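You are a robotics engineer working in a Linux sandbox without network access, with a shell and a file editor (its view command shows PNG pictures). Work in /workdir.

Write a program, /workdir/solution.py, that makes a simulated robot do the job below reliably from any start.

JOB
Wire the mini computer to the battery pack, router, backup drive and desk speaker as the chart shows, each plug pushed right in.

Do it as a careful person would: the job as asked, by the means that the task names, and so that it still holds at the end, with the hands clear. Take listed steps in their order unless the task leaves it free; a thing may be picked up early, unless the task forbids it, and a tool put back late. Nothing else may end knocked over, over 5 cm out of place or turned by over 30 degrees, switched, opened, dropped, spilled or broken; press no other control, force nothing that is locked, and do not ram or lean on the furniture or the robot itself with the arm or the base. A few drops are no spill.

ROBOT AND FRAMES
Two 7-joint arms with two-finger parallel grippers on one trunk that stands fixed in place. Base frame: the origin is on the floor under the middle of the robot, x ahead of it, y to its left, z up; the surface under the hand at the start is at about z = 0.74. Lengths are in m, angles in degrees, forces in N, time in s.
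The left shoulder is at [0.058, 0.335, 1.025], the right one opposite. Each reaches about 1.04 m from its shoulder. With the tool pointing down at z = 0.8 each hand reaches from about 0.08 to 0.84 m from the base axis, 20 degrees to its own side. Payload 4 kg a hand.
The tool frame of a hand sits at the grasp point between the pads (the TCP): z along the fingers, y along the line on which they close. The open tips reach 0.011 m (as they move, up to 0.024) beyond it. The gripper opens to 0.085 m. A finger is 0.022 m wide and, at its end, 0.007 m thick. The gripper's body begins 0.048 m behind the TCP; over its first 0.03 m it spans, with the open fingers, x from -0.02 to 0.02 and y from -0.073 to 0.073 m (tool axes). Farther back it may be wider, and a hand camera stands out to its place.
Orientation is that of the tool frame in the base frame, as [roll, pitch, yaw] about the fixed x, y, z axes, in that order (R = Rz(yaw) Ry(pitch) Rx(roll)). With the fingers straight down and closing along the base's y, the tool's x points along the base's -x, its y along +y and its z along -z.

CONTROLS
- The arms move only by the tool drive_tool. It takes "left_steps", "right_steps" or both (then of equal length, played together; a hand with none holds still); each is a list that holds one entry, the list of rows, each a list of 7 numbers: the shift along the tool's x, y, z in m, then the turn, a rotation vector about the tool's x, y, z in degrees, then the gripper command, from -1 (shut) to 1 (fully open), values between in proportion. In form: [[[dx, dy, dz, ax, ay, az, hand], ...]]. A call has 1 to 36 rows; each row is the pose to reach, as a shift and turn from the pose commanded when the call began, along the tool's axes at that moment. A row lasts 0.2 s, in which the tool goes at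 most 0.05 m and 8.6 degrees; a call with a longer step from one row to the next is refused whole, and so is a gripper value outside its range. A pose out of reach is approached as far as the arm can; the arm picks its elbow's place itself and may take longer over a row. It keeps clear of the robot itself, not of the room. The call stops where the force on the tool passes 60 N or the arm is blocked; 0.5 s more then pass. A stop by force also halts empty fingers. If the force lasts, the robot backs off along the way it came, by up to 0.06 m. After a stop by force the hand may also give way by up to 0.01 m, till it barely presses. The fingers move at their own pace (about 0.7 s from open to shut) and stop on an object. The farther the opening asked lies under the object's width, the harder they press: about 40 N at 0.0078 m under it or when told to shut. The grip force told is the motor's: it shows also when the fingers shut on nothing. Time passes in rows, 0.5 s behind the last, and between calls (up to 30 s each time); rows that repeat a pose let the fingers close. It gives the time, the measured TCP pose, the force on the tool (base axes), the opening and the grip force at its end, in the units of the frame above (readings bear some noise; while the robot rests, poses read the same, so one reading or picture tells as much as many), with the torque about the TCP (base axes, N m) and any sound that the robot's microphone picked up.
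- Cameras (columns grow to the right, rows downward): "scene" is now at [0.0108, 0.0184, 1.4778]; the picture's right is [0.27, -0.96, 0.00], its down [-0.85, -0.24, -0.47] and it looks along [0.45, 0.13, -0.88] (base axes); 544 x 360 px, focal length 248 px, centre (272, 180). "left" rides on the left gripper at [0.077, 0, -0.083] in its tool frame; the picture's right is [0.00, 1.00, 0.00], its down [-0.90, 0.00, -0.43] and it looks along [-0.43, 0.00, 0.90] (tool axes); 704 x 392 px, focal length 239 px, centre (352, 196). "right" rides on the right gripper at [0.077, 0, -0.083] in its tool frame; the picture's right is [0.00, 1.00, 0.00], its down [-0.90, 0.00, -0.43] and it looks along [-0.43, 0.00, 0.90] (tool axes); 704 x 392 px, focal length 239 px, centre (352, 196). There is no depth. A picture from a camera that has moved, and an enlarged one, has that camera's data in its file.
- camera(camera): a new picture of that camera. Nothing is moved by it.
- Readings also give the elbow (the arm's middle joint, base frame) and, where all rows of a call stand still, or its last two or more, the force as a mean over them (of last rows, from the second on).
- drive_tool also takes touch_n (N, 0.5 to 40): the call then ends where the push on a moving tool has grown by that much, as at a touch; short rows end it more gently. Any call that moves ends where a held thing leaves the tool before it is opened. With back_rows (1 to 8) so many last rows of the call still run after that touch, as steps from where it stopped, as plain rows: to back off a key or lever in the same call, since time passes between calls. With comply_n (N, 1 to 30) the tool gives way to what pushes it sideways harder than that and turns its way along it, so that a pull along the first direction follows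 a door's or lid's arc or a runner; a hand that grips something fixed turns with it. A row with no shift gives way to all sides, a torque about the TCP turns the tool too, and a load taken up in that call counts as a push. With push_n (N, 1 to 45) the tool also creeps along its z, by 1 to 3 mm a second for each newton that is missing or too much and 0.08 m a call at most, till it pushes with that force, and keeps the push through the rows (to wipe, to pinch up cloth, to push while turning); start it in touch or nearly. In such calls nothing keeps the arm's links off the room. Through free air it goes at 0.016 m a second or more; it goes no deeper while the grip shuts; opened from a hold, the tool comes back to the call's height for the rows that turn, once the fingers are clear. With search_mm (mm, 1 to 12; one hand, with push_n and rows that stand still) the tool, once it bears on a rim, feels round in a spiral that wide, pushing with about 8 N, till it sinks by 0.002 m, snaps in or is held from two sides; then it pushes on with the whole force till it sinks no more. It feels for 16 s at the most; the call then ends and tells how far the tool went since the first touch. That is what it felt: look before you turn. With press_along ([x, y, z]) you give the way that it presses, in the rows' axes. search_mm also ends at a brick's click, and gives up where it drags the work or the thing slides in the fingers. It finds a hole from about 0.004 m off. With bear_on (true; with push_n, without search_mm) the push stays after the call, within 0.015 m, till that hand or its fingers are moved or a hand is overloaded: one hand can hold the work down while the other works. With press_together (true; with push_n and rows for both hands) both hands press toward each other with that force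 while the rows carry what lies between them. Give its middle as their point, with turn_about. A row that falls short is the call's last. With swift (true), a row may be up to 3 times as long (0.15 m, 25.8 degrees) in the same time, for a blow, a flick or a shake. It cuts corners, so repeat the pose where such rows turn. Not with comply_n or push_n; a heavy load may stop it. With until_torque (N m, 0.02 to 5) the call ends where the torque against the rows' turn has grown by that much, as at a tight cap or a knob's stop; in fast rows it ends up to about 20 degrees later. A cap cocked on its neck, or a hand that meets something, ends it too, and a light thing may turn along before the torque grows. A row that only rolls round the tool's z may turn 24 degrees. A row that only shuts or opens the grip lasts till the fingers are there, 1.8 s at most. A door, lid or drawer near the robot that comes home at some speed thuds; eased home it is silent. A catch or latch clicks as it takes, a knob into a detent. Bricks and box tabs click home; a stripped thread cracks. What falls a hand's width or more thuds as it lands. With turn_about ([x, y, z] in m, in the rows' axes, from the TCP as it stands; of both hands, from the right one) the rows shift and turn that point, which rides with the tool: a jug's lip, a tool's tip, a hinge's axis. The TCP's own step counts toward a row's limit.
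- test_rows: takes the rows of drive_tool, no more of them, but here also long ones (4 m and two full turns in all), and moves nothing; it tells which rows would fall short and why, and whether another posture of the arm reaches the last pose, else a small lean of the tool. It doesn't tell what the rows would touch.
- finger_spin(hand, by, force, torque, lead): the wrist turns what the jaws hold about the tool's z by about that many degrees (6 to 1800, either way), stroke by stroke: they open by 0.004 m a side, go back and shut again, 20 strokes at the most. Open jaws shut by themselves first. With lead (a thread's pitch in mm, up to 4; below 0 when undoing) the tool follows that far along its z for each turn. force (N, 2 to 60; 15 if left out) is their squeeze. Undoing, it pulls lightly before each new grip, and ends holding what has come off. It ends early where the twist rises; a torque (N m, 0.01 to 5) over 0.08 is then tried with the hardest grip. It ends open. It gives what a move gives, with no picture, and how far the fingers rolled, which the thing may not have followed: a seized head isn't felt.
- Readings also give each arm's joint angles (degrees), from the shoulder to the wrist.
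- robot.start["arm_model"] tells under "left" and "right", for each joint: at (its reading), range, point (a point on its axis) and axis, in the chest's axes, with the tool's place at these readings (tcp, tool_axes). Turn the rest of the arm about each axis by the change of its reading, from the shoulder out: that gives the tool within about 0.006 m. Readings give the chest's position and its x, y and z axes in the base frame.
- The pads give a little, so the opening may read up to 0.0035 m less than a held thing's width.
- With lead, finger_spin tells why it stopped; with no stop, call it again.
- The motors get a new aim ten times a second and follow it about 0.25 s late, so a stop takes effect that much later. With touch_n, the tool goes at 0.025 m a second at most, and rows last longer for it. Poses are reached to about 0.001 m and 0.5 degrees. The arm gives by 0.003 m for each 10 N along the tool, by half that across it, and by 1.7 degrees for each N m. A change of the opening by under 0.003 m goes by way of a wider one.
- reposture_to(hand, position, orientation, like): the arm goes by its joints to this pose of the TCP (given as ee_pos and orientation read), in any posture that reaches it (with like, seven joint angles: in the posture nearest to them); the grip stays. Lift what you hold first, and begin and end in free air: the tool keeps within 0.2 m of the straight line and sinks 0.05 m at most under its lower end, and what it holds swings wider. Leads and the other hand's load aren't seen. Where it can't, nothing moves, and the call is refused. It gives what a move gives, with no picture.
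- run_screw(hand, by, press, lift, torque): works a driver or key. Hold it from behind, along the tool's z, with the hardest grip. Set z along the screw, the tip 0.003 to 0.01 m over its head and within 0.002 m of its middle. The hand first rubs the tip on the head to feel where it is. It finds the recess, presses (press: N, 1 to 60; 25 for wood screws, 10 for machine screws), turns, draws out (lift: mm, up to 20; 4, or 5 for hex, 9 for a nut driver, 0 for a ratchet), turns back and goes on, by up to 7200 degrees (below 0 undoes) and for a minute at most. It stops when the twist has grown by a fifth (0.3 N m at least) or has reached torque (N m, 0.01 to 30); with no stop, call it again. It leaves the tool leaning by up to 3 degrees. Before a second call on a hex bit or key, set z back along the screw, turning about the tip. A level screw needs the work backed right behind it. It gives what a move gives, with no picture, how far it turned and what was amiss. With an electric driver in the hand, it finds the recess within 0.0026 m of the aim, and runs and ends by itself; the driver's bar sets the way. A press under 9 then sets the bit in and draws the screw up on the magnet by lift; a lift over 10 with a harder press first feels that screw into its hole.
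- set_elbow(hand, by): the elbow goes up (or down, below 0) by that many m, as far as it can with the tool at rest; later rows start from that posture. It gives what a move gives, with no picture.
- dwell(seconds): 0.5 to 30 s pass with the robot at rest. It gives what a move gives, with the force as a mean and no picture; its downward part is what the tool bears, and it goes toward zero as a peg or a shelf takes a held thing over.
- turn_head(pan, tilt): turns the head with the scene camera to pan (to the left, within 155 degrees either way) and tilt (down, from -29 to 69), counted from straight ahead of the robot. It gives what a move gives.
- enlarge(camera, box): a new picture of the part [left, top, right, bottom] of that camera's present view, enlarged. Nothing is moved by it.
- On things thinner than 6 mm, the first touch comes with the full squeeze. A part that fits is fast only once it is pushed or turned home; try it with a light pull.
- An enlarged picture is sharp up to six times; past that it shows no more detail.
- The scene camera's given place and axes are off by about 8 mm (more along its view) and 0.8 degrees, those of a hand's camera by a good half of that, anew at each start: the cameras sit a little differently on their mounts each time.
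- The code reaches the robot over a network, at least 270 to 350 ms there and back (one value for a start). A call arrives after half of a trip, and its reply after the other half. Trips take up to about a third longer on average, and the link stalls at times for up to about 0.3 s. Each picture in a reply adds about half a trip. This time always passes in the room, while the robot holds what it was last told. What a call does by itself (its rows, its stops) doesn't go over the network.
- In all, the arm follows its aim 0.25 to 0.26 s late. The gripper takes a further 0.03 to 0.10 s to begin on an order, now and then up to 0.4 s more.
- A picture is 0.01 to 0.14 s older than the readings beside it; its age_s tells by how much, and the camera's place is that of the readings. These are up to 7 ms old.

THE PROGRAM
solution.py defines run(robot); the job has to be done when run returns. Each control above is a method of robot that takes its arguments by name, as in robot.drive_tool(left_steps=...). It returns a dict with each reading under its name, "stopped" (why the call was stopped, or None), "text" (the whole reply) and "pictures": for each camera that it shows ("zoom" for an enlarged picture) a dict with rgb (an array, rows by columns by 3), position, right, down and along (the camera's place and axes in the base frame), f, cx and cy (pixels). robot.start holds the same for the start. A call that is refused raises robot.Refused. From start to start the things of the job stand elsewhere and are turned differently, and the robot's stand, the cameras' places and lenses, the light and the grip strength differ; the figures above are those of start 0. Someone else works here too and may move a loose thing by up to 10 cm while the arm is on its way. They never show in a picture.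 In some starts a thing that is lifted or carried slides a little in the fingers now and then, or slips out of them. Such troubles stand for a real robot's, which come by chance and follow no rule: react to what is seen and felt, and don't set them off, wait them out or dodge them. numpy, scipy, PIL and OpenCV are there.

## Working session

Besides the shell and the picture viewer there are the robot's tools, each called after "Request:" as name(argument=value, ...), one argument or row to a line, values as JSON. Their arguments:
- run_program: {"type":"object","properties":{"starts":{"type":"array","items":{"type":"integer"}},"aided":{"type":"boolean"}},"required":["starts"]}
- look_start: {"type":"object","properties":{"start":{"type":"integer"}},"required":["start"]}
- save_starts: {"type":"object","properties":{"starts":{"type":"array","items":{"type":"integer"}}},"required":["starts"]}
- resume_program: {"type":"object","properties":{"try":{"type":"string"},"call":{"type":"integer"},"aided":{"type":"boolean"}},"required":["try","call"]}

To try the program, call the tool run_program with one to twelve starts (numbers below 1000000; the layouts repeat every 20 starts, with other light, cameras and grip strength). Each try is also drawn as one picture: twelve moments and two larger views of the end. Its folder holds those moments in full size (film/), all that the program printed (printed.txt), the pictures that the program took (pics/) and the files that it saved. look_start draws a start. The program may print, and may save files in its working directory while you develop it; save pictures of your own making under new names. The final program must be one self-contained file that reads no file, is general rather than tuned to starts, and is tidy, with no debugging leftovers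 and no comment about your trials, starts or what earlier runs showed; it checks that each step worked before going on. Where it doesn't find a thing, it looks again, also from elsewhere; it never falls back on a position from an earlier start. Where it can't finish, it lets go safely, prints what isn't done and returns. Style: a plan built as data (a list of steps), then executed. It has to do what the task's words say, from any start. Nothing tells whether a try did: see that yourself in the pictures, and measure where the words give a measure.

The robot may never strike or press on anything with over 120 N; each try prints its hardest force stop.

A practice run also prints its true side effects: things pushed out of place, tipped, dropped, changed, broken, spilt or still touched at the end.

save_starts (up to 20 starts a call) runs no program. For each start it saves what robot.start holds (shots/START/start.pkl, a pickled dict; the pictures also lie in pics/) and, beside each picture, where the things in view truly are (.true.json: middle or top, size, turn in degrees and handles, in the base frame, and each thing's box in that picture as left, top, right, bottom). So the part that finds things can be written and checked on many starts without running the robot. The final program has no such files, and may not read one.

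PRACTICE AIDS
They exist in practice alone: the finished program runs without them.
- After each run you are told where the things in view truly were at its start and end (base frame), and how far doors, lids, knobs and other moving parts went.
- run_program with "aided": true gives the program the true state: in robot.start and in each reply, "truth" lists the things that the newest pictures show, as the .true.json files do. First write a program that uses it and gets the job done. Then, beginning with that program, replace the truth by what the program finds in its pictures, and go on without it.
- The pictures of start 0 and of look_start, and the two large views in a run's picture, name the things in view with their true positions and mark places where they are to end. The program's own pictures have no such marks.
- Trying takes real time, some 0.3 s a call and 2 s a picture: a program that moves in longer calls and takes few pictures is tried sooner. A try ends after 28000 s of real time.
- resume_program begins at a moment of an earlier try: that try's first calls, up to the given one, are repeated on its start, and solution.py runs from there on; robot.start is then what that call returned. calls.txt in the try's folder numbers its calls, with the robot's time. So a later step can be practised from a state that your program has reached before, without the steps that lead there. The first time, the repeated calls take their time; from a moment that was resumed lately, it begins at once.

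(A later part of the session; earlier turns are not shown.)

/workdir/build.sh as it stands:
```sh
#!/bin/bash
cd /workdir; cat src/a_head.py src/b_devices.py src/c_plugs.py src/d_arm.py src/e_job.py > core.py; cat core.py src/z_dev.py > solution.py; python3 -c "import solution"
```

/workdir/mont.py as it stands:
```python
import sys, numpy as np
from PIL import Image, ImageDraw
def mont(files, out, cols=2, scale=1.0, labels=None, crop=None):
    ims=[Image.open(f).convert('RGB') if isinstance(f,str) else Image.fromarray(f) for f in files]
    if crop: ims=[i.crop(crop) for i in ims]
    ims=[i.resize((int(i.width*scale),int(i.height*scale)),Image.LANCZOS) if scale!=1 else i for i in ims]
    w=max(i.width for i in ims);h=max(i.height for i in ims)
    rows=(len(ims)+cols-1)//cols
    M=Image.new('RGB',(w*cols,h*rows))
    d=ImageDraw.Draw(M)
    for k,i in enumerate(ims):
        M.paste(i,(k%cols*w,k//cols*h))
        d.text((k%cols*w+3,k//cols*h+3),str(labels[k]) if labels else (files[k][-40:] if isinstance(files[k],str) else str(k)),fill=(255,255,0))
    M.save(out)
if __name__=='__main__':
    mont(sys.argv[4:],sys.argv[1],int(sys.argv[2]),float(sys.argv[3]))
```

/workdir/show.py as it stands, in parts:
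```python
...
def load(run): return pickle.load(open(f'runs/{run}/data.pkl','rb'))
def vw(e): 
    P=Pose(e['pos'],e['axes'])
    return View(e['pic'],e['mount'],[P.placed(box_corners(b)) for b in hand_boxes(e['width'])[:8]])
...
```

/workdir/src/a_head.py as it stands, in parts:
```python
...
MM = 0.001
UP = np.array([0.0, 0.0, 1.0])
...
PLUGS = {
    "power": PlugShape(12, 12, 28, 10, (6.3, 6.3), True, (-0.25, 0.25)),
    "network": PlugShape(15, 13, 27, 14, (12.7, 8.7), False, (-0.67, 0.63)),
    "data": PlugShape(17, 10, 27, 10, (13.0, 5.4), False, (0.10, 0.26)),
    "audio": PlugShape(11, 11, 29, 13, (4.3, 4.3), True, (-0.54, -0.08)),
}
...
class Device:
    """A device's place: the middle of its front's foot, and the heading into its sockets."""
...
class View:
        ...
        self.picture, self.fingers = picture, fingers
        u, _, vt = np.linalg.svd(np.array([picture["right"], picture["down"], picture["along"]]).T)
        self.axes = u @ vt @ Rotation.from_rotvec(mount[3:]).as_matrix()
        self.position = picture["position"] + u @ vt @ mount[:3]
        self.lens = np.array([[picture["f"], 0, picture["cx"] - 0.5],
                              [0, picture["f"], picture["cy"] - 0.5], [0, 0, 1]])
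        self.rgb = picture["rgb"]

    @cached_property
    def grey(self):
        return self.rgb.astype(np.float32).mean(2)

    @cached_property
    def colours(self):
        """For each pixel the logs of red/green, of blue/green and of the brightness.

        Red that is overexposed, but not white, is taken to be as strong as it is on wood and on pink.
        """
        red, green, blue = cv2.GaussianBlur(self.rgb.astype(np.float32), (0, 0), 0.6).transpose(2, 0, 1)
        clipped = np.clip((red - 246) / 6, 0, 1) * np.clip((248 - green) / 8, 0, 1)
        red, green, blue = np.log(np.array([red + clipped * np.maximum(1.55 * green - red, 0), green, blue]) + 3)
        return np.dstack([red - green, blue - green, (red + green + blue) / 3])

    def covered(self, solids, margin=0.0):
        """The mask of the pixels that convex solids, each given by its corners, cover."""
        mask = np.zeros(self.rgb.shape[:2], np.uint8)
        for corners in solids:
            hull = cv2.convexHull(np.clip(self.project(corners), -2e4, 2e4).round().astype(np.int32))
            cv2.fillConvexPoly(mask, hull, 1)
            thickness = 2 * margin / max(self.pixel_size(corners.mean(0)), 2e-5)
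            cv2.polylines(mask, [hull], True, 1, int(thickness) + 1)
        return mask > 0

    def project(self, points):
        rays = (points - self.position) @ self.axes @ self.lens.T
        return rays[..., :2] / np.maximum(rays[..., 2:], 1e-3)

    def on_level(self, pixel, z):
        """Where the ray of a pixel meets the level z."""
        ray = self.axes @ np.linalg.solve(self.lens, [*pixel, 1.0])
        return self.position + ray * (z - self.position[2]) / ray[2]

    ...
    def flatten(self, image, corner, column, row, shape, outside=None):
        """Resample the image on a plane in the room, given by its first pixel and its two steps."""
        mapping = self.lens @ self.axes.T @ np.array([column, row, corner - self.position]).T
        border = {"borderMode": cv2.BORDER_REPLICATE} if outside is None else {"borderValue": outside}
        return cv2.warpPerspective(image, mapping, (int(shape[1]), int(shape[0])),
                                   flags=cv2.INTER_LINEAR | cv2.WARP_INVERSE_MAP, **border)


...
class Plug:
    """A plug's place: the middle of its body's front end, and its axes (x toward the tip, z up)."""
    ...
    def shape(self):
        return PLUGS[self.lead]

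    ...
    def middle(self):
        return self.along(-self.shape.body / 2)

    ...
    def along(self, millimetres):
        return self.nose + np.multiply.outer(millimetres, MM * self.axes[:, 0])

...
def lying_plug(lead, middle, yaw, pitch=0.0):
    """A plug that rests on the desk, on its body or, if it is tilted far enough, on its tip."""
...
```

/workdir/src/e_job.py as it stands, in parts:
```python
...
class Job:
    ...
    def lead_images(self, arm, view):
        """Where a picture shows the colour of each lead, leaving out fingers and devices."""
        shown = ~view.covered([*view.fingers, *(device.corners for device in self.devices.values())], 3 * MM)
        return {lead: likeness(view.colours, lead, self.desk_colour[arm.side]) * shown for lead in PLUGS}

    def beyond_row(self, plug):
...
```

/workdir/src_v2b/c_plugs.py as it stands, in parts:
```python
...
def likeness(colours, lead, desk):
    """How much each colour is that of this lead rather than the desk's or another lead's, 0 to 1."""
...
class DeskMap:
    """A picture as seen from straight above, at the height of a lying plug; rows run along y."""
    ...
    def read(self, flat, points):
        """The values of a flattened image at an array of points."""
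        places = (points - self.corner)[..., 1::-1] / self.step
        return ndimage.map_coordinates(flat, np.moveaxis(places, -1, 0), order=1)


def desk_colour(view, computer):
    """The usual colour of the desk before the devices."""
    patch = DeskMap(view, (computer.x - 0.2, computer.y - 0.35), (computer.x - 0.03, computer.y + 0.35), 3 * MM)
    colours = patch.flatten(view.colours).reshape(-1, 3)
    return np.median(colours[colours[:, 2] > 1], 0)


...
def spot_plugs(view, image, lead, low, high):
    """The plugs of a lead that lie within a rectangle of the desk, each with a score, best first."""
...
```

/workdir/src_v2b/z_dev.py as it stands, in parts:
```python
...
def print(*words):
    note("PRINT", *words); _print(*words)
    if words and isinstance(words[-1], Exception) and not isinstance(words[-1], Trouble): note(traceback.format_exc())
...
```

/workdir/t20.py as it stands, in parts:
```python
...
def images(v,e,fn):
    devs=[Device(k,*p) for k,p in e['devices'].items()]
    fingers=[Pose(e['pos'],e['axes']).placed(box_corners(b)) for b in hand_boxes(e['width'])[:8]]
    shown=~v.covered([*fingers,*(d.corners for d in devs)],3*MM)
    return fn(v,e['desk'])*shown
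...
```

```bash
cd /workdir && cat show.py; grep -n -B12 -A3 "no longer" runs/029_start238/log.txt | cut -c1-200; cat src/z_dev.py
```

```text
import sys,pickle,numpy as np,cv2
from core import *
from mont import mont
def load(run): return pickle.load(open(f'runs/{run}/data.pkl','rb'))
def vw(e): 
    P=Pose(e['pos'],e['axes'])
    return View(e['pic'],e['mount'],[P.placed(box_corners(b)) for b in hand_boxes(e['width'])[:8]])
def over(e,plugs=None,col=(255,255,0)):
    v=vw(e); im=np.ascontiguousarray(v.rgb.copy())
    for p in (plugs if plugs is not None else [Plug(*q) for q in e['plugs']]):
        for c in plug_solids(p.lead)[:2]:
            h=cv2.convexHull(v.project(p.placed(c)).round().astype(np.int32)); cv2.polylines(im,[h],True,col,1)
    return im
if __name__=='__main__':
    ims=[];lab=[]
    for a in sys.argv[3:]:
        run,ks=a.split(':'); D=load(run)
        for k in ks.split(','): ims.append(over(D[int(k)])); lab.append(f"{run} p{k} {D[int(k)]['caller']}")
    mont(ims,'v/s.png',int(sys.argv[1]),float(sys.argv[2]),lab)
108-[185 396s p42] located backup drive 0.91 (582.4 -239.7 -9.0)
109-[185 396s p42] seatfit share 0.00 dx 0.0 dpitch 0.0 at [ 569.1 -237.6  780. ] yaw -9.0 pitch -0.0 TRUE-est [-96.5  78.4 -35. ] yaw 25.0 tilt 90
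110-[185 396s p42] seatfit share 0.00 dx 0.0 dpitch 0.0 at [ 561.2 -236.3  780. ] yaw -9.0 pitch -0.0 TRUE-est [-88.5  78.4 -35. ] yaw 25.0 tilt 90
111-[185 396s p42] aim True [ 0.1 -0.1  0. ]
112-[185 396s p42] EXAMINE backup drive USB False
113-[187 399s p43] located mini computer 0.785 (563.3 -65.1 4.0)
114-[187 399s p43] seatfit share 0.00 dx 0.0 dpitch 0.0 at [549.8 -66.  780. ] yaw 4.0 pitch 0.0 TRUE-est [-85.7   4.  -35. ] yaw 12.0 tilt 90
115-[187 399s p43] seatfit share 0.00 dx 0.0 dpitch 0.0 at [541.8 -66.6 780. ] yaw 4.0 pitch 0.0 TRUE-est [-77.7   4.  -35. ] yaw 12.0 tilt 90
116-[187 399s p43] aim True [ 0.3 -0.2  0. ]
117-[187 399s p43] EXAMINE mini computer USB False
118-[189 403s p44] spotted data [(0.88, ([463., -69.]), 16), (0.76, ([ 484., -146.]), 16)]
119-[191 406s p45] spotted data []
120:[191 406s p45] PRINT wire data - the data plug is no longer where it was seen
121-[196 418s p46] located backup drive 0.911 (582.8 -239.6 -9.1)
122-[196 418s p46] seatfit share 0.00 dx 0.0 dpitch 0.0 at [ 569.4 -237.5  780. ] yaw -9.1 pitch -0.0 TRUE-est [-97.   78.2 -35. ] yaw 25.1 tilt 90
123-[196 418s p46] seatfit share 0.00 dx 0.0 dpitch 0.0 at [ 561.5 -236.2  780. ] yaw -9.1 pitch -0.0 TRUE-est [-89.   78.2 -35. ] yaw 25.1 tilt 90
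124-[196 418s p46] aim True [ 0.1 -0.1  0. ]
125-[196 418s p46] EXAMINE backup drive USB False
126-[198 422s p47] located mini computer 0.794 (563.0 -65.0 3.9)
127-[198 422s p47] seatfit share 0.10 dx -5.1 dpitch 0.0 at [544.2 -63.2 780. ] yaw 4.4 pitch 0.0 TRUE-est [-80.3   1.3 -35. ] yaw 11.6 tilt 90
128-[198 422s p47] seatfit share 0.10 dx 2.8 dpitch 0.0 at [544.3 -66.3 780. ] yaw 3.6 pitch 0.0 TRUE-est [-80.3   3.3 -35. ] yaw 12.4 tilt 90
129-[198 422s p47] aim True [ 0.2 -0.1  0. ]
130-[198 422s p47] EXAMINE mini computer USB False
131-[200 426s p48] spotted data [(0.88, ([464., -69.]), 15), (0.76, ([ 485., -146.]), 14)]
132-[202 429s p49] spotted data [(0.59, ([463., -69.]), 18), (0.58, ([ 485., -146.]), 17)]
133-[204 432s p50] spotted data [(0.88, ([ 485., -144.]), 15), (0.54, ([464., -70.]), 11)]
134-[206 436s p51] spotted data [(0.91, ([463., -70.]), 16), (0.88, ([ 485., -147.]), 16), (0.63, ([ 343., -620.]), -103), (0.58, ([ 348., -611.]), 59)]
135-[208 441s p52] spotted data [(0.5, ([464., -68.]), 17)]
136:[208 441s p52] PRINT wire data - the data plug is no longer where it was seen
137-[213 451s p53] located backup drive 0.916 (583.0 -239.4 -9.1)
138-[213 451s p53] seatfit share 0.00 dx 0.0 dpitch 0.0 at [ 569.6 -237.3  780. ] yaw -9.1 pitch -0.0 TRUE-est [-97.2  77.9 -35. ] yaw 25.1 tilt 90
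139-[213 451s p53] seatfit share 0.00 dx 0.0 dpitch 0.0 at [ 561.7 -236.   780. ] yaw -9.1 pitch -0.0 TRUE-est [-89.2  77.9 -35. ] yaw 25.1 tilt 90

# ---- development logging (not part of the final program)
import pickle, traceback
np.set_printoptions(precision=1, suppress=True, linewidth=220)
LOG = {"pics": [], "truth": [], "clock": 0, "lines": [], "calls": [], "n": 0}
class Spy:
    def __init__(self, robot):
        self._r = robot; self.start = robot.start; self.Refused = robot.Refused; self.n = 0
    def __getattr__(self, name):
        def call(**kw):
            r = getattr(self._r, name)(**kw); self.n += 1; LOG["n"] = self.n
            LOG["clock"] = r.get("clock", LOG["clock"])
            if r.get("truth"): LOG["truth"] = r["truth"]
            extra = [l for l in r["text"].split("\n") if l.startswith("heard") and "snap" not in l or ("stopped" in l and "as much as was asked" not in l) or "out of reach" in l]
            if extra: note("!!", *extra)
            LOG["calls"].append(dict(n=self.n, name=name, kw=kw, by=[f.name for f in traceback.extract_stack()[-9:-1] if f.name != "wrapped"], reply={k: v for k, v in r.items() if k not in ("pictures", "truth")}))
            return r
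        return call
_view_of = Arm.view_of
def view_of(self, picture):
    v = _view_of(self, picture)
    LOG["pics"].append(dict(side=self.side, pic=picture, mount=self.mount.copy(), pos=self.pose.position, axes=self.pose.axes, width=self.width,
                            truth=LOG["truth"], notes=[], devices={k: (d.x, d.y, d.yaw) for k, d in JOB[0].devices.items()}, seated=set(JOB[0].seated),
                            desk=JOB[0].desk_colour.get(self.side), plugs=[], call=LOG["n"], caller=traceback.extract_stack()[-3].name))
    return v
Arm.view_of = view_of
def fmt(w):
    if isinstance(w, Device): return "(%.1f %.1f %.1f)" % (w.x * 1e3, w.y * 1e3, w.yaw)
    if isinstance(w, (float, np.floating)): return "%.3g" % w
    return str(w).replace("np.float64", "").replace("np.float32", "").replace("array", "")
def note(*words, plug=None):
    text = " ".join(fmt(w) for w in words)
    if plug is not None:
        T = [t for t in LOG["truth"] if t["name"] == plug.lead + " plug"]
        s = plug.shape; c = plug.along((s.tip - s.body - s.sleeve) / 2)
        text += " at %s yaw %.1f pitch %.1f" % (plug.middle * 1e3, plug.yaw, plug.pitch)
        if T:
            t = min(T, key=lambda t: np.linalg.norm(t["centre"] - c))
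            text += " TRUE-est %s yaw %.1f tilt %d" % ((t["centre"] - c) @ plug.axes * 1e3, wrap(t["yaw"] + 90 - plug.yaw), t["tilt"])
        if LOG["pics"]: LOG["pics"][-1]["plugs"].append((plug.lead, plug.nose, plug.axes))
    if LOG["pics"]: LOG["pics"][-1]["notes"].append(text)
    LOG["lines"].append("[%d %.0fs p%d] %s" % (LOG["n"], LOG["clock"], len(LOG["pics"]) - 1, text))
JOB = []
def hook(owner, name, after=None, before=None):
    get = owner.__getitem__ if isinstance(owner, dict) else lambda n: getattr(owner, n)
    old = get(name)
    def wrapped(*a, **k):
        if before: before(*a)
        r = old(*a, **k)
        if after: after(r, *a)
        return r
    owner.__setitem__(name, wrapped) if isinstance(owner, dict) else setattr(owner, name, wrapped)
def caller(): return traceback.extract_stack()[-4].name
G = globals()
hook(Job, "__init__", before=lambda job, robot: JOB.append(job))
hook(G, "spot_devices", lambda r, *a: note("survey", *r.values()))
hook(G, "solve_mount", lambda r, s, c: note("calibrated", len(s), r[2], r[0] * 1e3, r[1]))
hook(G, "refine_device", lambda r, v, d, step, *a: step == 0.5 and note("located", d.name, r[0], r[1]))
hook(G, "spot_plugs", lambda r, v, i, lead, *a: note("spotted", lead, [(round(float(s), 2), (p.middle[:2] * 1e3).round(), round(p.yaw)) for s, p in r]))
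def fitted(r, view, image, plug, slack, *a):
    if a:
        d = r[0].seen_from(plug.nose, plug.axes)
        note("inhand" if slack[0] == 4 else "seatfit", "share %.2f dx %.1f dpitch %.1f" % (r[1], d.middle[0] * 1e3 + plug.shape.body / 2, d.pitch), plug=r[0])
hook(G, "fit_plug", fitted)
hook(Job, "aim_at_socket", lambda r, job, view, end: note("aim", r, (job.socket(end) - LOG["was"]) * 1e3), lambda job, view, end: LOG.update(was=job.socket(end)))
hook(Job, "examine", lambda r, job, arm, end: note("EXAMINE", *end, r, plug=job.seat(end) if r else None))
def true_gap(r, job, arm, end):
    D = [t for t in LOG["truth"] if t["name"] == end[0]]
    if r and D:
        c = np.array(D[0]["centre"]) - 0.06 * ahead(D[0]["yaw"] + 90)
        seat = seated_plug(Device(end[0], c[0], c[1], D[0]["yaw"] + 90), end[1]); s = seat.shape
        c = seat.along((s.tip - s.body - s.sleeve) / 2)
        t = min((t for t in LOG["truth"] if t["name"] == seat.lead + " plug"), key=lambda t: np.linalg.norm(t["centre"] - c))
        note("TRUEGAP", *end, (t["centre"] - c) @ seat.axes * 1e3, round(wrap(t["yaw"] + 90 - seat.yaw)), t["tilt"] - 90)
hook(Job, "examine", true_gap)
hook(Job, "look_down", lambda r, *a: note("down spare %.1f" % (r.spare_to_lift(r.plug) * 1e3), plug=r.plug))
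hook(Job, "can_take", lambda r, *a: r or note("can't take"))
hook(Surroundings, "better_place", lambda r, s, hold, *a: note("SLIDE by", hold.width * 1e3, "HIGH" if hold.height else "", "back %.0f" % np.linalg.norm((hold.point - s.plug.nose) * 1e3), "spare %.1f" % (s.spare(hold) * 1e3), "shift", (r.middle - s.plug.middle) * 1e3, "to spare %.1f" % (s.spare_to_lift(r) * 1e3)))
hook(Job, "plug_near", lambda r, job, arm, view, plug, within: within < 0.02 and note("close", plug=r))
hook(G, "fit_tilt", lambda r, v, i, level: r is not level and note("TILTED", plug=r))
hook(Job, "close_on", lambda r, job, arm, grasp, hold: note("gripped", arm.width * 1e3, (arm.pose.position - grasp.position) * 1e3))
def pushing(job, arm, mouth, frame): LOG["push"] = (len(LOG["calls"]), arm.force, arm.pose.position)
def pushed(r, job, arm, mouth, frame):
    k, zero, p0 = LOG["push"]; s = arm.side
    rows = [((np.array(c["reply"][s + "_ee_pos"]) - mouth.position) @ frame * 1e3, (np.array(c["reply"].get(s + "_mean force", c["reply"][s + "_force"])) - zero) @ frame) for c in LOG["calls"][k:]]
    note("PUSH", r, "n=%d" % len(rows), "F=%.0f" % max([-f[0] for _, f in rows] + [0]), (p0 - mouth.position) @ frame * 1e3, *("%s%.0f" % (o, -f[0]) for o, f in rows))
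hook(Job, "push", pushed, pushing)
hook(Job, "reseat", before=lambda *a: note("RESEAT"))
_run = run
_print = print
def print(*words):
    note("PRINT", *words); _print(*words)
    if words and isinstance(words[-1], Exception) and not isinstance(words[-1], Trouble): note(traceback.format_exc())
def run(robot):
    try:
        _run(Spy(robot))
    finally:
        open("log.txt", "w").write("\n".join(LOG["lines"]) + "\n")
        pickle.dump(LOG["pics"], open("data.pkl", "wb"))
        pickle.dump(LOG["calls"], open("calls.pkl", "wb"))
```

```bash
cd /workdir && python3 show.py 2 1 029_start238:44,45,49,50,51,52 && sed -n 137,175p runs/029_start238/log.txt | cut -c1-200
```

```text
[213 451s p53] located backup drive 0.916 (583.0 -239.4 -9.1)
[213 451s p53] seatfit share 0.00 dx 0.0 dpitch 0.0 at [ 569.6 -237.3  780. ] yaw -9.1 pitch -0.0 TRUE-est [-97.2  77.9 -35. ] yaw 25.1 tilt 90
[213 451s p53] seatfit share 0.00 dx 0.0 dpitch 0.0 at [ 561.7 -236.   780. ] yaw -9.1 pitch -0.0 TRUE-est [-89.2  77.9 -35. ] yaw 25.1 tilt 90
[213 451s p53] aim True [-0.  -0.1  0. ]
[213 451s p53] EXAMINE backup drive USB False
[215 455s p54] located mini computer 0.787 (563.1 -65.0 4.0)
[215 455s p54] seatfit share 0.00 dx 0.0 dpitch 0.0 at [549.6 -66.  780. ] yaw 4.0 pitch 0.0 TRUE-est [-85.6   3.9 -35. ] yaw 12.0 tilt 90
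[215 455s p54] seatfit share 0.00 dx 0.0 dpitch 0.0 at [541.7 -66.5 780. ] yaw 4.0 pitch 0.0 TRUE-est [-77.6   3.9 -35. ] yaw 12.0 tilt 90
[215 455s p54] aim True [ 0.2 -0.1  0. ]
[215 455s p54] EXAMINE mini computer USB False
[217 458s p55] spotted data [(0.88, ([463., -69.]), 16), (0.75, ([ 485., -146.]), 16)]
[219 461s p56] spotted data [(0.78, ([463., -70.]), 15), (0.68, ([ 485., -146.]), 15)]
[221 465s p57] spotted data [(0.87, ([ 485., -144.]), 15), (0.54, ([463., -68.]), 17)]
[223 469s p58] spotted data [(0.92, ([464., -70.]), 17), (0.89, ([ 485., -147.]), 17), (0.56, ([ 349., -612.]), 57), (0.29, ([ 266., -128.]), -160)]
[225 473s p59] spotted data [(0.84, ([464., -69.]), 16)]
[225 473s p59] down spare 24.0 at [463.9 -68.8 745. ] yaw 15.9 pitch 0.0 TRUE-est [0.3 0.7 0. ] yaw 0.1 tilt 90
[228 477s p60] spotted data [(0.98, ([464., -68.]), 16)]
[228 477s p60] close at [464.4 -68.4 745. ] yaw 15.5 pitch 0.0 TRUE-est [-0.2  0.5  0. ] yaw 0.5 tilt 90
[228 477s p60] seatfit share 0.99 dx -0.1 dpitch 2.0 at [464.3 -68.5 745. ] yaw 15.6 pitch 2.0 TRUE-est [-0.1  0.5  0. ] yaw 0.4 tilt 90
[228 477s p60] seatfit share 0.99 dx 0.0 dpitch -0.2 at [463.9 -68.6 745.5] yaw 15.5 pitch 1.8 TRUE-est [ 0.2  0.5 -0.5] yaw 0.5 tilt 90
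[228 477s p60] seatfit share 0.99 dx -0.0 dpitch 0.1 at [464.  -68.5 745.4] yaw 15.5 pitch 1.9 TRUE-est [ 0.2  0.5 -0.4] yaw 0.5 tilt 90
[232 485s p60] gripped 17 [ 0.3 -0.5  0.1]
[235 492s p61] inhand share 0.85 dx -0.3 dpitch -0.1 at [520.6 -67.8 780. ] yaw 4.1 pitch 0.1 TRUE-est [ 0.4  0.7 -0. ] yaw -0.1 tilt 90
[235 492s p61] aim True [-0.  0.  0.]
[244 506s p61] PUSH True n=6 F=11 [-3.2 -0.   0.3] [-0.8 -0.2 -0.6]-0 [ 1.2 -0.7 -0.1]2 [ 2.3 -0.4  0. ]4 [ 3.6 -0.2  0.1]6 [ 5.  -0.2  0.2]11 [8.6 0.3 0.2]9
[249 514s p62] located backup drive 0.915 (582.5 -239.7 -9.1)
[249 514s p62] seatfit share 0.00 dx 0.0 dpitch 0.0 at [ 569.2 -237.5  780. ] yaw -9.1 pitch -0.0 TRUE-est [-96.7  78.2 -35. ] yaw 25.1 tilt 90
[249 514s p62] seatfit share 0.00 dx 0.0 dpitch 0.0 at [ 561.3 -236.3  780. ] yaw -9.1 pitch -0.0 TRUE-est [-88.7  78.2 -35. ] yaw 25.1 tilt 90
[249 514s p62] aim True [ 0.  -0.1  0. ]
[249 514s p62] EXAMINE backup drive USB False
[251 517s p63] located mini computer 0.788 (563.1 -65.0 3.9)
[251 517s p63] seatfit share 0.98 dx -0.7 dpitch 0.0 at [549. -66. 780.] yaw 3.8 pitch 0.0 TRUE-est [0.1 1.  0. ] yaw 0.2 tilt 89
[251 517s p63] seatfit share 0.98 dx 7.3 dpitch 0.0 at [549. -66. 780.] yaw 3.8 pitch 0.0 TRUE-est [0.1 1.  0. ] yaw 0.2 tilt 89
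[251 517s p63] EXAMINE mini computer USB True at [549.7 -65.9 780. ] yaw 3.9 pitch 0.0 TRUE-est [-0.6  1.   0. ] yaw 0.1 tilt 89
[251 517s p63] TRUEGAP mini computer USB [-1.7  0.2  0. ] 0 -1
[253 521s p64] spotted data [(0.75, ([ 485., -147.]), 16), (0.42, ([541., -59.]), 4)]
[255 524s p65] spotted data [(0.84, ([ 485., -146.]), 15)]
[255 524s p65] down spare 61.6 at [ 485.5 -146.1  745. ] yaw 15.3 pitch 0.0 TRUE-est [0.8 0.9 0. ] yaw 0.7 tilt 90
[258 528s p66] spotted data [(0.99, ([ 486., -145.]), 15)]
```

View /workdir/v/s.png

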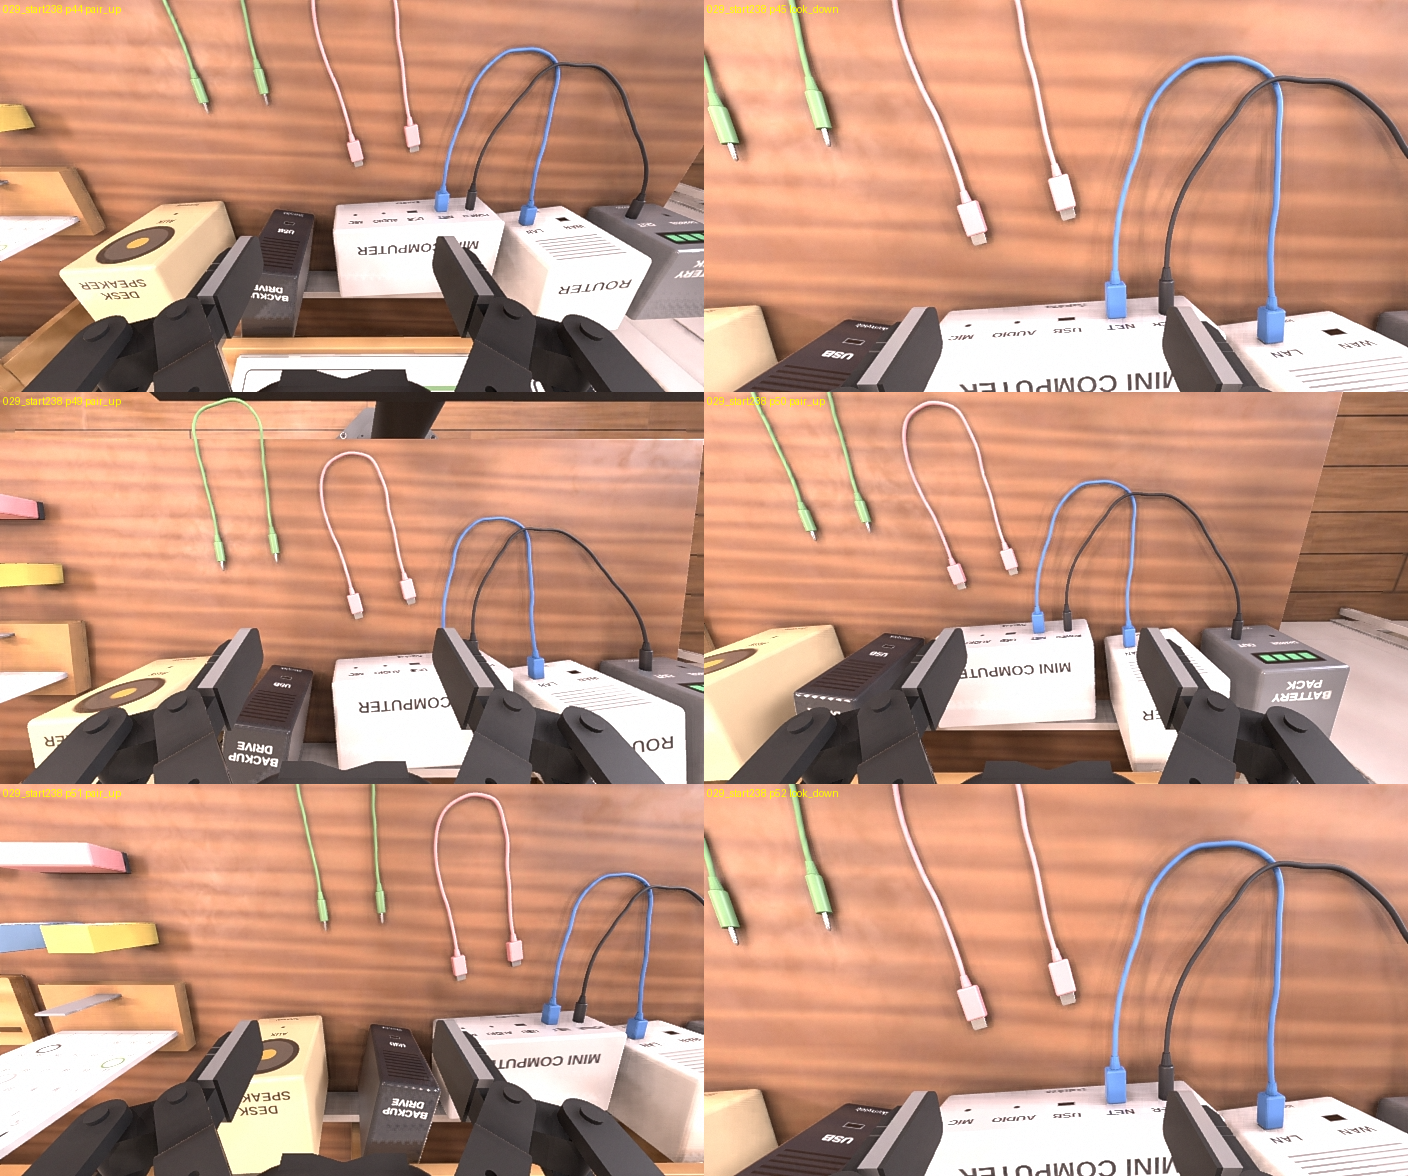

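```bash
cd /workdir && cat > t1.py <<'E'
from show import *
D=load('029_start238')
ims=[];lab=[]
for k in (45,52,59,60):
    e=D[k]; v=vw(e)
    p=lying_plug('data',np.array([0.4642,-0.0683,0]),16)
    px=v.project(p.middle+0.005*UP).round().astype(int)
    print(k,v.rgb[px[1]-2:px[1]+3,px[0]-2:px[0]+3].reshape(-1,3).mean(0), (v.colours[px[1],px[0]]-e['desk']).round(2), 'desk',e['desk'].round(2), v.rgb[px[1],px[0]-40], 'tip',v.rgb[tuple(v.project(p.along(5)).round().astype(int)[::-1])])
    L=likeness(v.colours,'data',e['desk'])
    s=(slice(max(px[1]-70,0),px[1]+70),slice(px[0]-130,px[0]+70))
    ims+= [v.rgb[s], np.dstack([L[s]*255]*3).astype(np.uint8)]; lab+=[str(k)]*2
mont(ims,'v/s.png',4,1.7,lab)
E
python3 t1.py
```

```text
45 [254.68 254.6  254.48] [-0.37  0.23  0.49] desk [ 0.37 -0.23  5.06] [245 166 129] tip [213 186 176]
52 [254.32 243.24 244.64] [-0.09  0.24  0.54] desk [ 0.37 -0.23  5.06] [229 155 121] tip [206 181 169]
59 [254.28 219.76 221.24] [0.06 0.23 0.49] desk [ 0.37 -0.23  5.06] [210 142 110] tip [183 161 151]
60 [254.6  220.96 222.52] [0.06 0.24 0.5 ] desk [ 0.37 -0.23  5.06] [133  90  69] tip [203 182 183]
```

View /workdir/v/s.png

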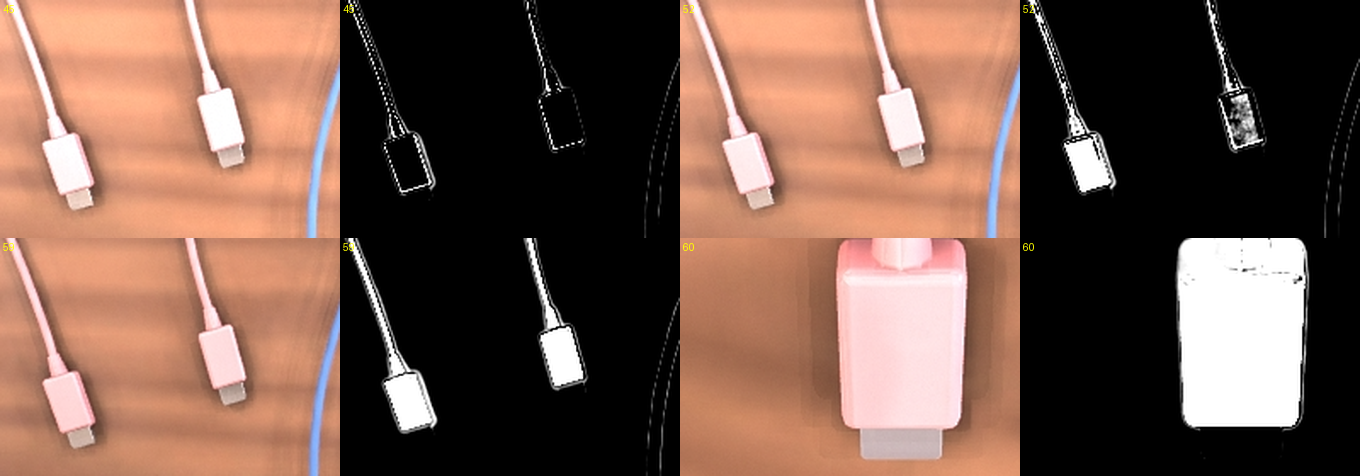

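```bash
cd /workdir && cat > t2.py <<'E'
import glob,sys,os
from show import *
from multiprocessing import Pool
def burnt(v):
    return np.clip((cv2.GaussianBlur(v.rgb.astype(np.float32),(0,0),0.6).min(2)-228)/10,0,1)
def work(f):
    run=f.split('/')[1]; out=[]
    try: D=load(run)
    except Exception: return out
    for k,e in enumerate(D):
        if e.get('caller') not in('pair_up','look_down','pick') or e.get('desk') is None: continue
        if not any(n.startswith('spotted data') for n in e['notes']): continue
        v=vw(e); dev=[Device(n,*d) for n,d in e['devices'].items()]
        shown=~v.covered([*v.fingers,*(d.corners for d in dev)],3*MM)
        L=likeness(v.colours,'data',e['desk'])*shown; B=burnt(v)*shown
        if (B>0.5).sum()<5: continue
        c=v.on_level(np.array(v.rgb.shape[1::-1])/2,0.745)
        half={'pair_up':np.array([0.2,0.34]),'look_down':0.12,'pick':0.055}[e['caller']]
        r=[[(round(float(s),2),*(p.middle[:2]*1e3).round(1).tolist(),round(p.yaw)) for s,p in spot_plugs(v,im,'data',c[:2]-half,c[:2]+half) if s>0.5] for im in (L,np.maximum(L,B).astype(np.float32))]
        same=len(r[0])==len(r[1]) and all(abs(a[0]-b[0])<0.04 and abs(a[1]-b[1])<0.6 for a,b in zip(sorted(r[0],key=lambda x:x[2]),sorted(r[1],key=lambda x:x[2])))
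        out.append((same,f"{run} p{k} {e['caller']} {int((B>0.5).sum())} {r[0]} -> {r[1]}"))
    return out
if __name__=='__main__':
    fs=sorted(glob.glob('runs/01[5-9]*/data.pkl')+glob.glob('runs/02*/data.pkl'))
    n=0
    with Pool(os.cpu_count()) as p:
        for o in p.imap(work,fs):
            for same,s in o:
                n+=1
                if not same: print(s)
    print(len(fs),n)
E
time python3 t2.py | cut -c1-330
```

```text
028_start238 p44 pair_up 3648 [(0.74, 463.9, -68.7, 17), (0.69, 484.6, -145.4, 14)] -> [(0.8, 464.0, -68.5, 15), (0.69, 484.6, -145.4, 14)]
028_start238 p47 pair_up 9873 [(0.9, 485.1, -146.1, 16), (0.9, 464.3, -68.6, 16), (0.58, 347.7, -608.7, 59), (0.55, 345.6, -619.1, -120)] -> [(0.9, 464.3, -68.6, 16), (0.9, 485.1, -146.0, 16), (0.58, 605.3, -609.4, 106), (0.57, 608.9, -621.7, -95), (0.57, 347.6, -610.2, 60), (0.51, 346.5, -616.3, -121)]
028_start238 p48 look_down 11182 [] -> [(0.53, 472.7, -711.2, -87)]
028_start238 p54 pair_up 7365 [(0.92, 464.5, -68.7, 17), (0.9, 485.3, -146.2, 16)] -> [(0.92, 464.5, -68.7, 17), (0.9, 485.3, -146.2, 16), (0.61, 612.1, -624.4, -65)]
028_start238 p60 pair_up 7892 [(0.9, 464.6, -68.8, 16), (0.89, 485.4, -146.1, 15)] -> [(0.91, 464.6, -68.8, 16), (0.89, 485.4, -146.1, 15), (0.55, 604.2, -602.1, 125)]
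028_start238 p66 pair_up 7840 [(0.89, 485.6, -145.7, 16), (0.88, 464.4, -68.5, 16)] -> [(0.89, 485.6, -145.7, 15), (0.88, 464.4, -68.5, 16), (0.56, 603.0, -601.3, 133), (0.52, 614.1, -630.0, 2)]
028_start238 p70 pair_up 4213 [(0.73, 464.1, -68.6, 17), (0.66, 485.4, -145.4, 13)] -> [(0.77, 464.2, -68.4, 16), (0.68, 485.3, -145.3, 12)]
028_start238 p73 pair_up 7542 [(0.91, 485.3, -145.8, 16), (0.9, 464.1, -68.6, 17)] -> [(0.91, 485.3, -145.8, 16), (0.9, 464.1, -68.6, 17), (0.55, 608.2, -624.8, -91), (0.54, 602.0, -600.9, 91)]
028_start238 p79 pair_up 7118 [(0.91, 464.2, -68.5, 17), (0.89, 485.1, -145.9, 17)] -> [(0.91, 464.2, -68.5, 17), (0.89, 485.1, -145.9, 17), (0.64, 609.2, -627.9, -90)]
028_start238 p85 pair_up 8093 [(0.79, 464.4, -68.4, 16), (0.67, 485.4, -146.0, 17)] -> [(0.91, 464.6, -68.5, 16), (0.89, 485.6, -145.8, 15), (0.61, 604.4, -600.0, 123), (0.56, 608.8, -620.5, -96)]
028_start238 p88 pair_up 4400 [(0.64, 463.7, -68.4, 15), (0.61, 485.2, -145.6, 17)] -> [(0.78, 463.9, -68.4, 15), (0.74, 485.0, -145.3, 12)]
028_start238 p91 pair_up 7786 [(0.91, 464.2, -68.6, 16), (0.89, 485.3, -146.1, 16)] -> [(0.91, 464.2, -68.6, 16), (0.89, 485.3, -146.1, 16), (0.6, 609.4, -628.5, -90)]
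028_start238 p115 pair_up 323 [(0.58, 484.2, -143.8, 13), (0.51, 463.2, -69.0, 13)] -> [(0.65, 463.3, -68.2, 17), (0.58, 484.2, -143.8, 13)]
028_start238 p116 pair_up 7957 [(0.89, 464.2, -68.6, 16), (0.88, 485.3, -145.9, 16)] -> [(0.89, 464.2, -68.5, 16), (0.88, 485.3, -145.9, 16), (0.55, 602.4, -599.3, 137), (0.52, 614.3, -630.4, 4)]
028_start238 p122 pair_up 7712 [(0.92, 464.0, -68.7, 16), (0.89, 485.2, -145.9, 16)] -> [(0.92, 464.0, -68.7, 16), (0.89, 485.2, -145.9, 16), (0.6, 608.6, -626.2, -91)]
028_start238 p128 pair_up 7676 [(0.91, 464.0, -68.8, 17), (0.86, 485.1, -146.0, 16)] -> [(0.91, 464.0, -68.8, 17), (0.86, 485.1, -146.0, 16), (0.68, 609.4, -627.0, -91)]
028_start238 p134 pair_up 7540 [(0.9, 464.2, -68.6, 16), (0.88, 485.1, -145.9, 16)] -> [(0.9, 464.2, -68.6, 16), (0.88, 485.1, -145.9, 16), (0.69, 609.8, -627.8, -92)]
028_start238 p140 pair_up 226 [(0.61, 463.5, -68.6, 18), (0.6, 484.2, -143.8, 13)] -> [(0.67, 463.5, -67.9, 19), (0.6, 484.2, -143.8, 13)]
028_start238 p141 pair_up 8530 [(0.88, 485.5, -146.4, 15), (0.86, 464.5, -68.9, 16)] -> [(0.91, 464.5, -68.9, 15), (0.88, 485.5, -146.4, 15), (0.54, 602.7, -600.4, 134), (0.51, 612.8, -628.9, 1)]
028_start238 p147 pair_up 7109 [(0.92, 464.2, -68.7, 17), (0.88, 485.0, -145.8, 15)] -> [(0.92, 464.2, -68.7, 17), (0.88, 485.0, -145.8, 15), (0.67, 609.0, -625.9, -90)]
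028_start238 p152 pair_up 299 [(0.59, 484.3, -144.1, 12), (0.59, 463.1, -68.5, 15)] -> [(0.7, 463.6, -68.3, 18), (0.59, 484.3, -144.1, 12)]
028_start238 p153 pair_up 7395 [(0.93, 464.2, -68.6, 17), (0.88, 485.3, -145.6, 17)] -> [(0.93, 464.2, -68.6, 17), (0.88, 485.3, -145.6, 17), (0.65, 610.0, -627.6, -88)]
028_start238 p159 pair_up 7377 [(0.91, 464.5, -68.7, 16), (0.9, 484.9, -146.0, 17)] -> [(0.91, 464.5, -68.7, 16), (0.9, 484.9, -146.0, 17), (0.6, 609.3, -626.3, -91), (0.6, 604.8, -607.4, 124)]
029_start238 p45 look_down 2385 [] -> [(0.95, 464.0, -68.3, 16), (0.88, 485.1, -144.6, 17)]
029_start238 p49 pair_up 1452 [(0.58, 484.9, -146.2, 17), (0.57, 463.1, -68.7, 18)] -> [(0.8, 484.9, -145.6, 15), (0.75, 463.3, -68.6, 17)]
029_start238 p50 pair_up 369 [(0.88, 484.6, -144.4, 15), (0.55, 463.6, -69.9, 12)] -> [(0.88, 484.6, -144.4, 15), (0.69, 463.7, -68.7, 18)]
029_start238 p51 pair_up 10066 [(0.91, 463.5, -69.7, 16), (0.88, 484.9, -146.9, 16), (0.63, 343.2, -620.4, -103), (0.58, 348.4, -610.5, 56)] -> [(0.91, 463.4, -69.7, 16), (0.88, 484.9, -146.9, 16), (0.58, 348.1, -611.0, 60), (0.54, 602.4, -601.3, 135), (0.51, 346.9, -617.4, -119)]
029_start238 p52 look_down 1942 [(0.86, 484.7, -144.6, 15)] -> [(0.93, 463.8, -68.3, 16), (0.9, 484.9, -144.5, 15)]
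029_start238 p57 pair_up 357 [(0.87, 484.5, -144.2, 15), (0.54, 463.1, -68.3, 18)] -> [(0.87, 484.5, -144.2, 15), (0.7, 463.8, -68.6, 19)]
029_start238 p58 pair_up 6554 [(0.92, 463.6, -69.6, 17), (0.89, 485.0, -146.8, 17), (0.59, 348.4, -610.7, 58), (0.52, 347.2, -618.9, -124)] -> [(0.92, 463.6, -69.6, 17), (0.89, 485.0, -146.8, 17), (0.67, 612.4, -630.7, -83), (0.59, 348.4, -610.7, 58), (0.52, 347.2, -618.9, -124)]
55 83
real	1m57.048s
user	2m23.869s
sys	0m10.701s
```

```bash
cd /workdir && cat > t3.py <<'E'
import glob,json,numpy as np,collections
R=collections.defaultdict(list)
DEV=('battery pack','router','mini computer','backup drive','desk speaker')
for s in range(20):
    T={}
    for f in glob.glob(f'shots/{s}/pics/*.true.json')+glob.glob(f'shots/{s}/*.true.json'):
        d=json.load(open(f))
        for t in (d if isinstance(d,list) else d.get('things',d.get('truth',[]))):
            T[(t['name'],tuple(np.round(t.get('centre',t.get('top')),3)))]=t
    ys=[k[1][1] for k in T if k[0] in DEV]
    if not ys: print(s,'none'); continue
    for (n,c),t in T.items():
        if n not in DEV: R[n].append((round(max(min(ys)-c[1],c[1]-max(ys)),2),round(c[0],2),s,t.get('size')))
for n,v in R.items(): print(n,len(v),sorted(v)[0] if 'plug' not in n else sorted(v)[-1])
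E
python3 t3.py
```

```text
power lead 20 (np.float64(-0.13), np.float64(0.49), 2, None)
power plug 40 (np.float64(0.32), np.float64(0.5), 1, [0.012, 0.012, 0.048])
network lead 20 (np.float64(-0.33), np.float64(0.45), 2, None)
network plug 40 (np.float64(0.15), np.float64(0.46), 1, [0.015, 0.013, 0.051])
data lead 20 (np.float64(-0.32), np.float64(0.34), 0, None)
data plug 40 (np.float64(0.15), np.float64(0.58), 5, [0.017, 0.01, 0.047])
audio lead 20 (np.float64(-0.16), np.float64(0.36), 0, None)
audio plug 40 (np.float64(0.29), np.float64(0.53), 5, [0.011, 0.011, 0.052])
wiring chart 5 (np.float64(-0.2), np.float64(0.73), 19, [0.42, 0.193, 0.265])
desk calendar 1 (np.float64(0.28), np.float64(0.54), 3, [0.17, 0.008, 0.21])
note pack 1 (np.float64(0.22), np.float64(0.49), 13, [0.049, 0.029, 0.09])
```

```bash
cd /workdir && cat > t3.py <<'E'
import glob,pickle,numpy as np,collections,re
R=collections.defaultdict(dict)
DEV=('battery pack','router','mini computer','backup drive','desk speaker')
done=set()
for f in sorted(glob.glob('runs/0[12]*/data.pkl'),reverse=True):
    s=int(re.search(r'start(\d+)',f).group(1))%20
    if s in done: continue
    try: D=pickle.load(open(f,'rb'))
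    except Exception: continue
    T={}
    for e in D[::-1]:
        for t in e['truth']:
            if 'centre' in t: T[t['name']]=t
    if not all(n in T for n in DEV): continue
    done.add(s)
    ys=[T[n]['centre'][1] for n in DEV]
    for n,t in T.items():
        c=t['centre']
        if n not in DEV and not n.endswith(('plug','lead')): R[n][s]=(float(round(max(min(ys)-c[1],c[1]-max(ys)),2)),float(round(c[0],2)),s,t.get('size'))
print(sorted(done))
for n,v in R.items(): print(n,len(v),sorted(v.values())[0])
E
python3 t3.py
```

```text
[0, 1, 2, 3, 4, 5, 6, 7, 8, 9, 10, 11, 12, 13, 14, 15, 16, 17, 18, 19]
note pack 20 (0.19, 0.39, 11, [0.049, 0.029, 0.09])
desk calendar 20 (0.23, 0.64, 16, [0.17, 0.008, 0.21])
wiring chart 20 (-0.34, 0.74, 11, [0.42, 0.193, 0.265])
basket divider 20 (0.23, 0.58, 16, [0.003, 0.034, 0.086])
felt wiper 10 (0.24, 0.4, 16, [0.114, 0.025, 0.05])
tab pack 5 (0.29, 0.49, 16, [0.049, 0.029, 0.09])
```

```bash
cd /workdir && python3 - <<'E'
import re
p='src/a_head.py'; s=open(p).read()
s=s.replace('''    def covered(self, solids, margin=0.0):''','''    @cached_property
    def burnt_out(self):
        """How far each pixel is overexposed to white, 0 to 1."""
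        return np.clip((cv2.GaussianBlur(self.rgb.astype(np.float32), (0, 0), 0.6).min(2) - 228) / 10, 0, 1)

    def covered(self, solids, margin=0.0):''')
open(p,'w').write(s)
p='src/e_job.py'; s=open(p).read()
s=s.replace('''        return {lead: likeness(view.colours, lead, self.desk_colour[arm.side]) * shown for lead in PLUGS}
''','''        images = {lead: likeness(view.colours, lead, self.desk_colour[arm.side]) for lead in PLUGS}
        images["data"] = np.maximum(images["data"], view.burnt_out)     # the palest lead may show as white
        return {lead: image * shown for lead, image in images.items()}
''')
open(p,'w').write(s)
p='src/c_plugs.py'; s=open(p).read()
if not s.endswith('\n\n'): open(p,'w').write(s+'\n')
E
./build.sh; grep -n -B3 "^# -------" core.py | head -50
cat > t4.py <<'E'
import glob,sys,os
from show import *
from multiprocessing import Pool
def work(f):
    run=f.split('/')[1]; out=[]
    try: D=load(run)
    except Exception: return out
    for k,e in enumerate(D):
        if e.get('caller') not in('look_down','pick') or e.get('desk') is None or not e['plugs']: continue
        v=vw(e); dev=[Device(n,*d) for n,d in e['devices'].items()]
        shown=~v.covered([*v.fingers,*(d.corners for d in dev)],3*MM)
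        B=v.burnt_out*shown
        if (B>0.5).sum()<5: continue
        P=Plug(*e['plugs'][0]); m=DeskMap(v,P.middle-0.1,P.middle+0.1,MM)
        a=ndimage.binary_opening(m.flatten(B)>0.5,np.ones((2,2))).sum()
        if a>0: out.append(f"{run} p{k} {e['caller']} {P.lead} {a}")
    return out
if __name__=='__main__':
    fs=sorted(glob.glob('runs/01[5-9]*/data.pkl')+glob.glob('runs/02*/data.pkl'))
    with Pool(os.cpu_count()) as p:
        for o in p.imap(work,fs):
            for s in o: print(s)
E
python3 t4.py | head -60
```

```text
83-}
84-
85-
86:# ---------------------------------------------------------------- geometry
--
259-    return Plug(FRONTS[device.name].sockets[label][1], device.socket(label), turn("z", device.yaw))
260-
261-
262:# ---------------------------------------------------------------- seeing the devices
--
445-    return fit.x[:6], placed(fit.x), float(np.median(np.abs(fit.fun[:-6])))
446-
447-
448:# ---------------------------------------------------------------- seeing the plugs
--
724-        return min(places, key=lambda place: place[0])[1]
725-
726-
727:# ---------------------------------------------------------------- the arms
--
906-        return self.view_of(self.robot.enlarge(camera=self.side, box=box)["pictures"]["zoom"])
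907-
908-
909:# ---------------------------------------------------------------- the job
--
1365-        self.wire(lead)
1366-
1367-
1368:# ---------------------------------------------------------------- the plan
028_start238 p48 look_down data 3715
029_start238 p60 pick data 26
029_start238 p65 look_down data 26
```

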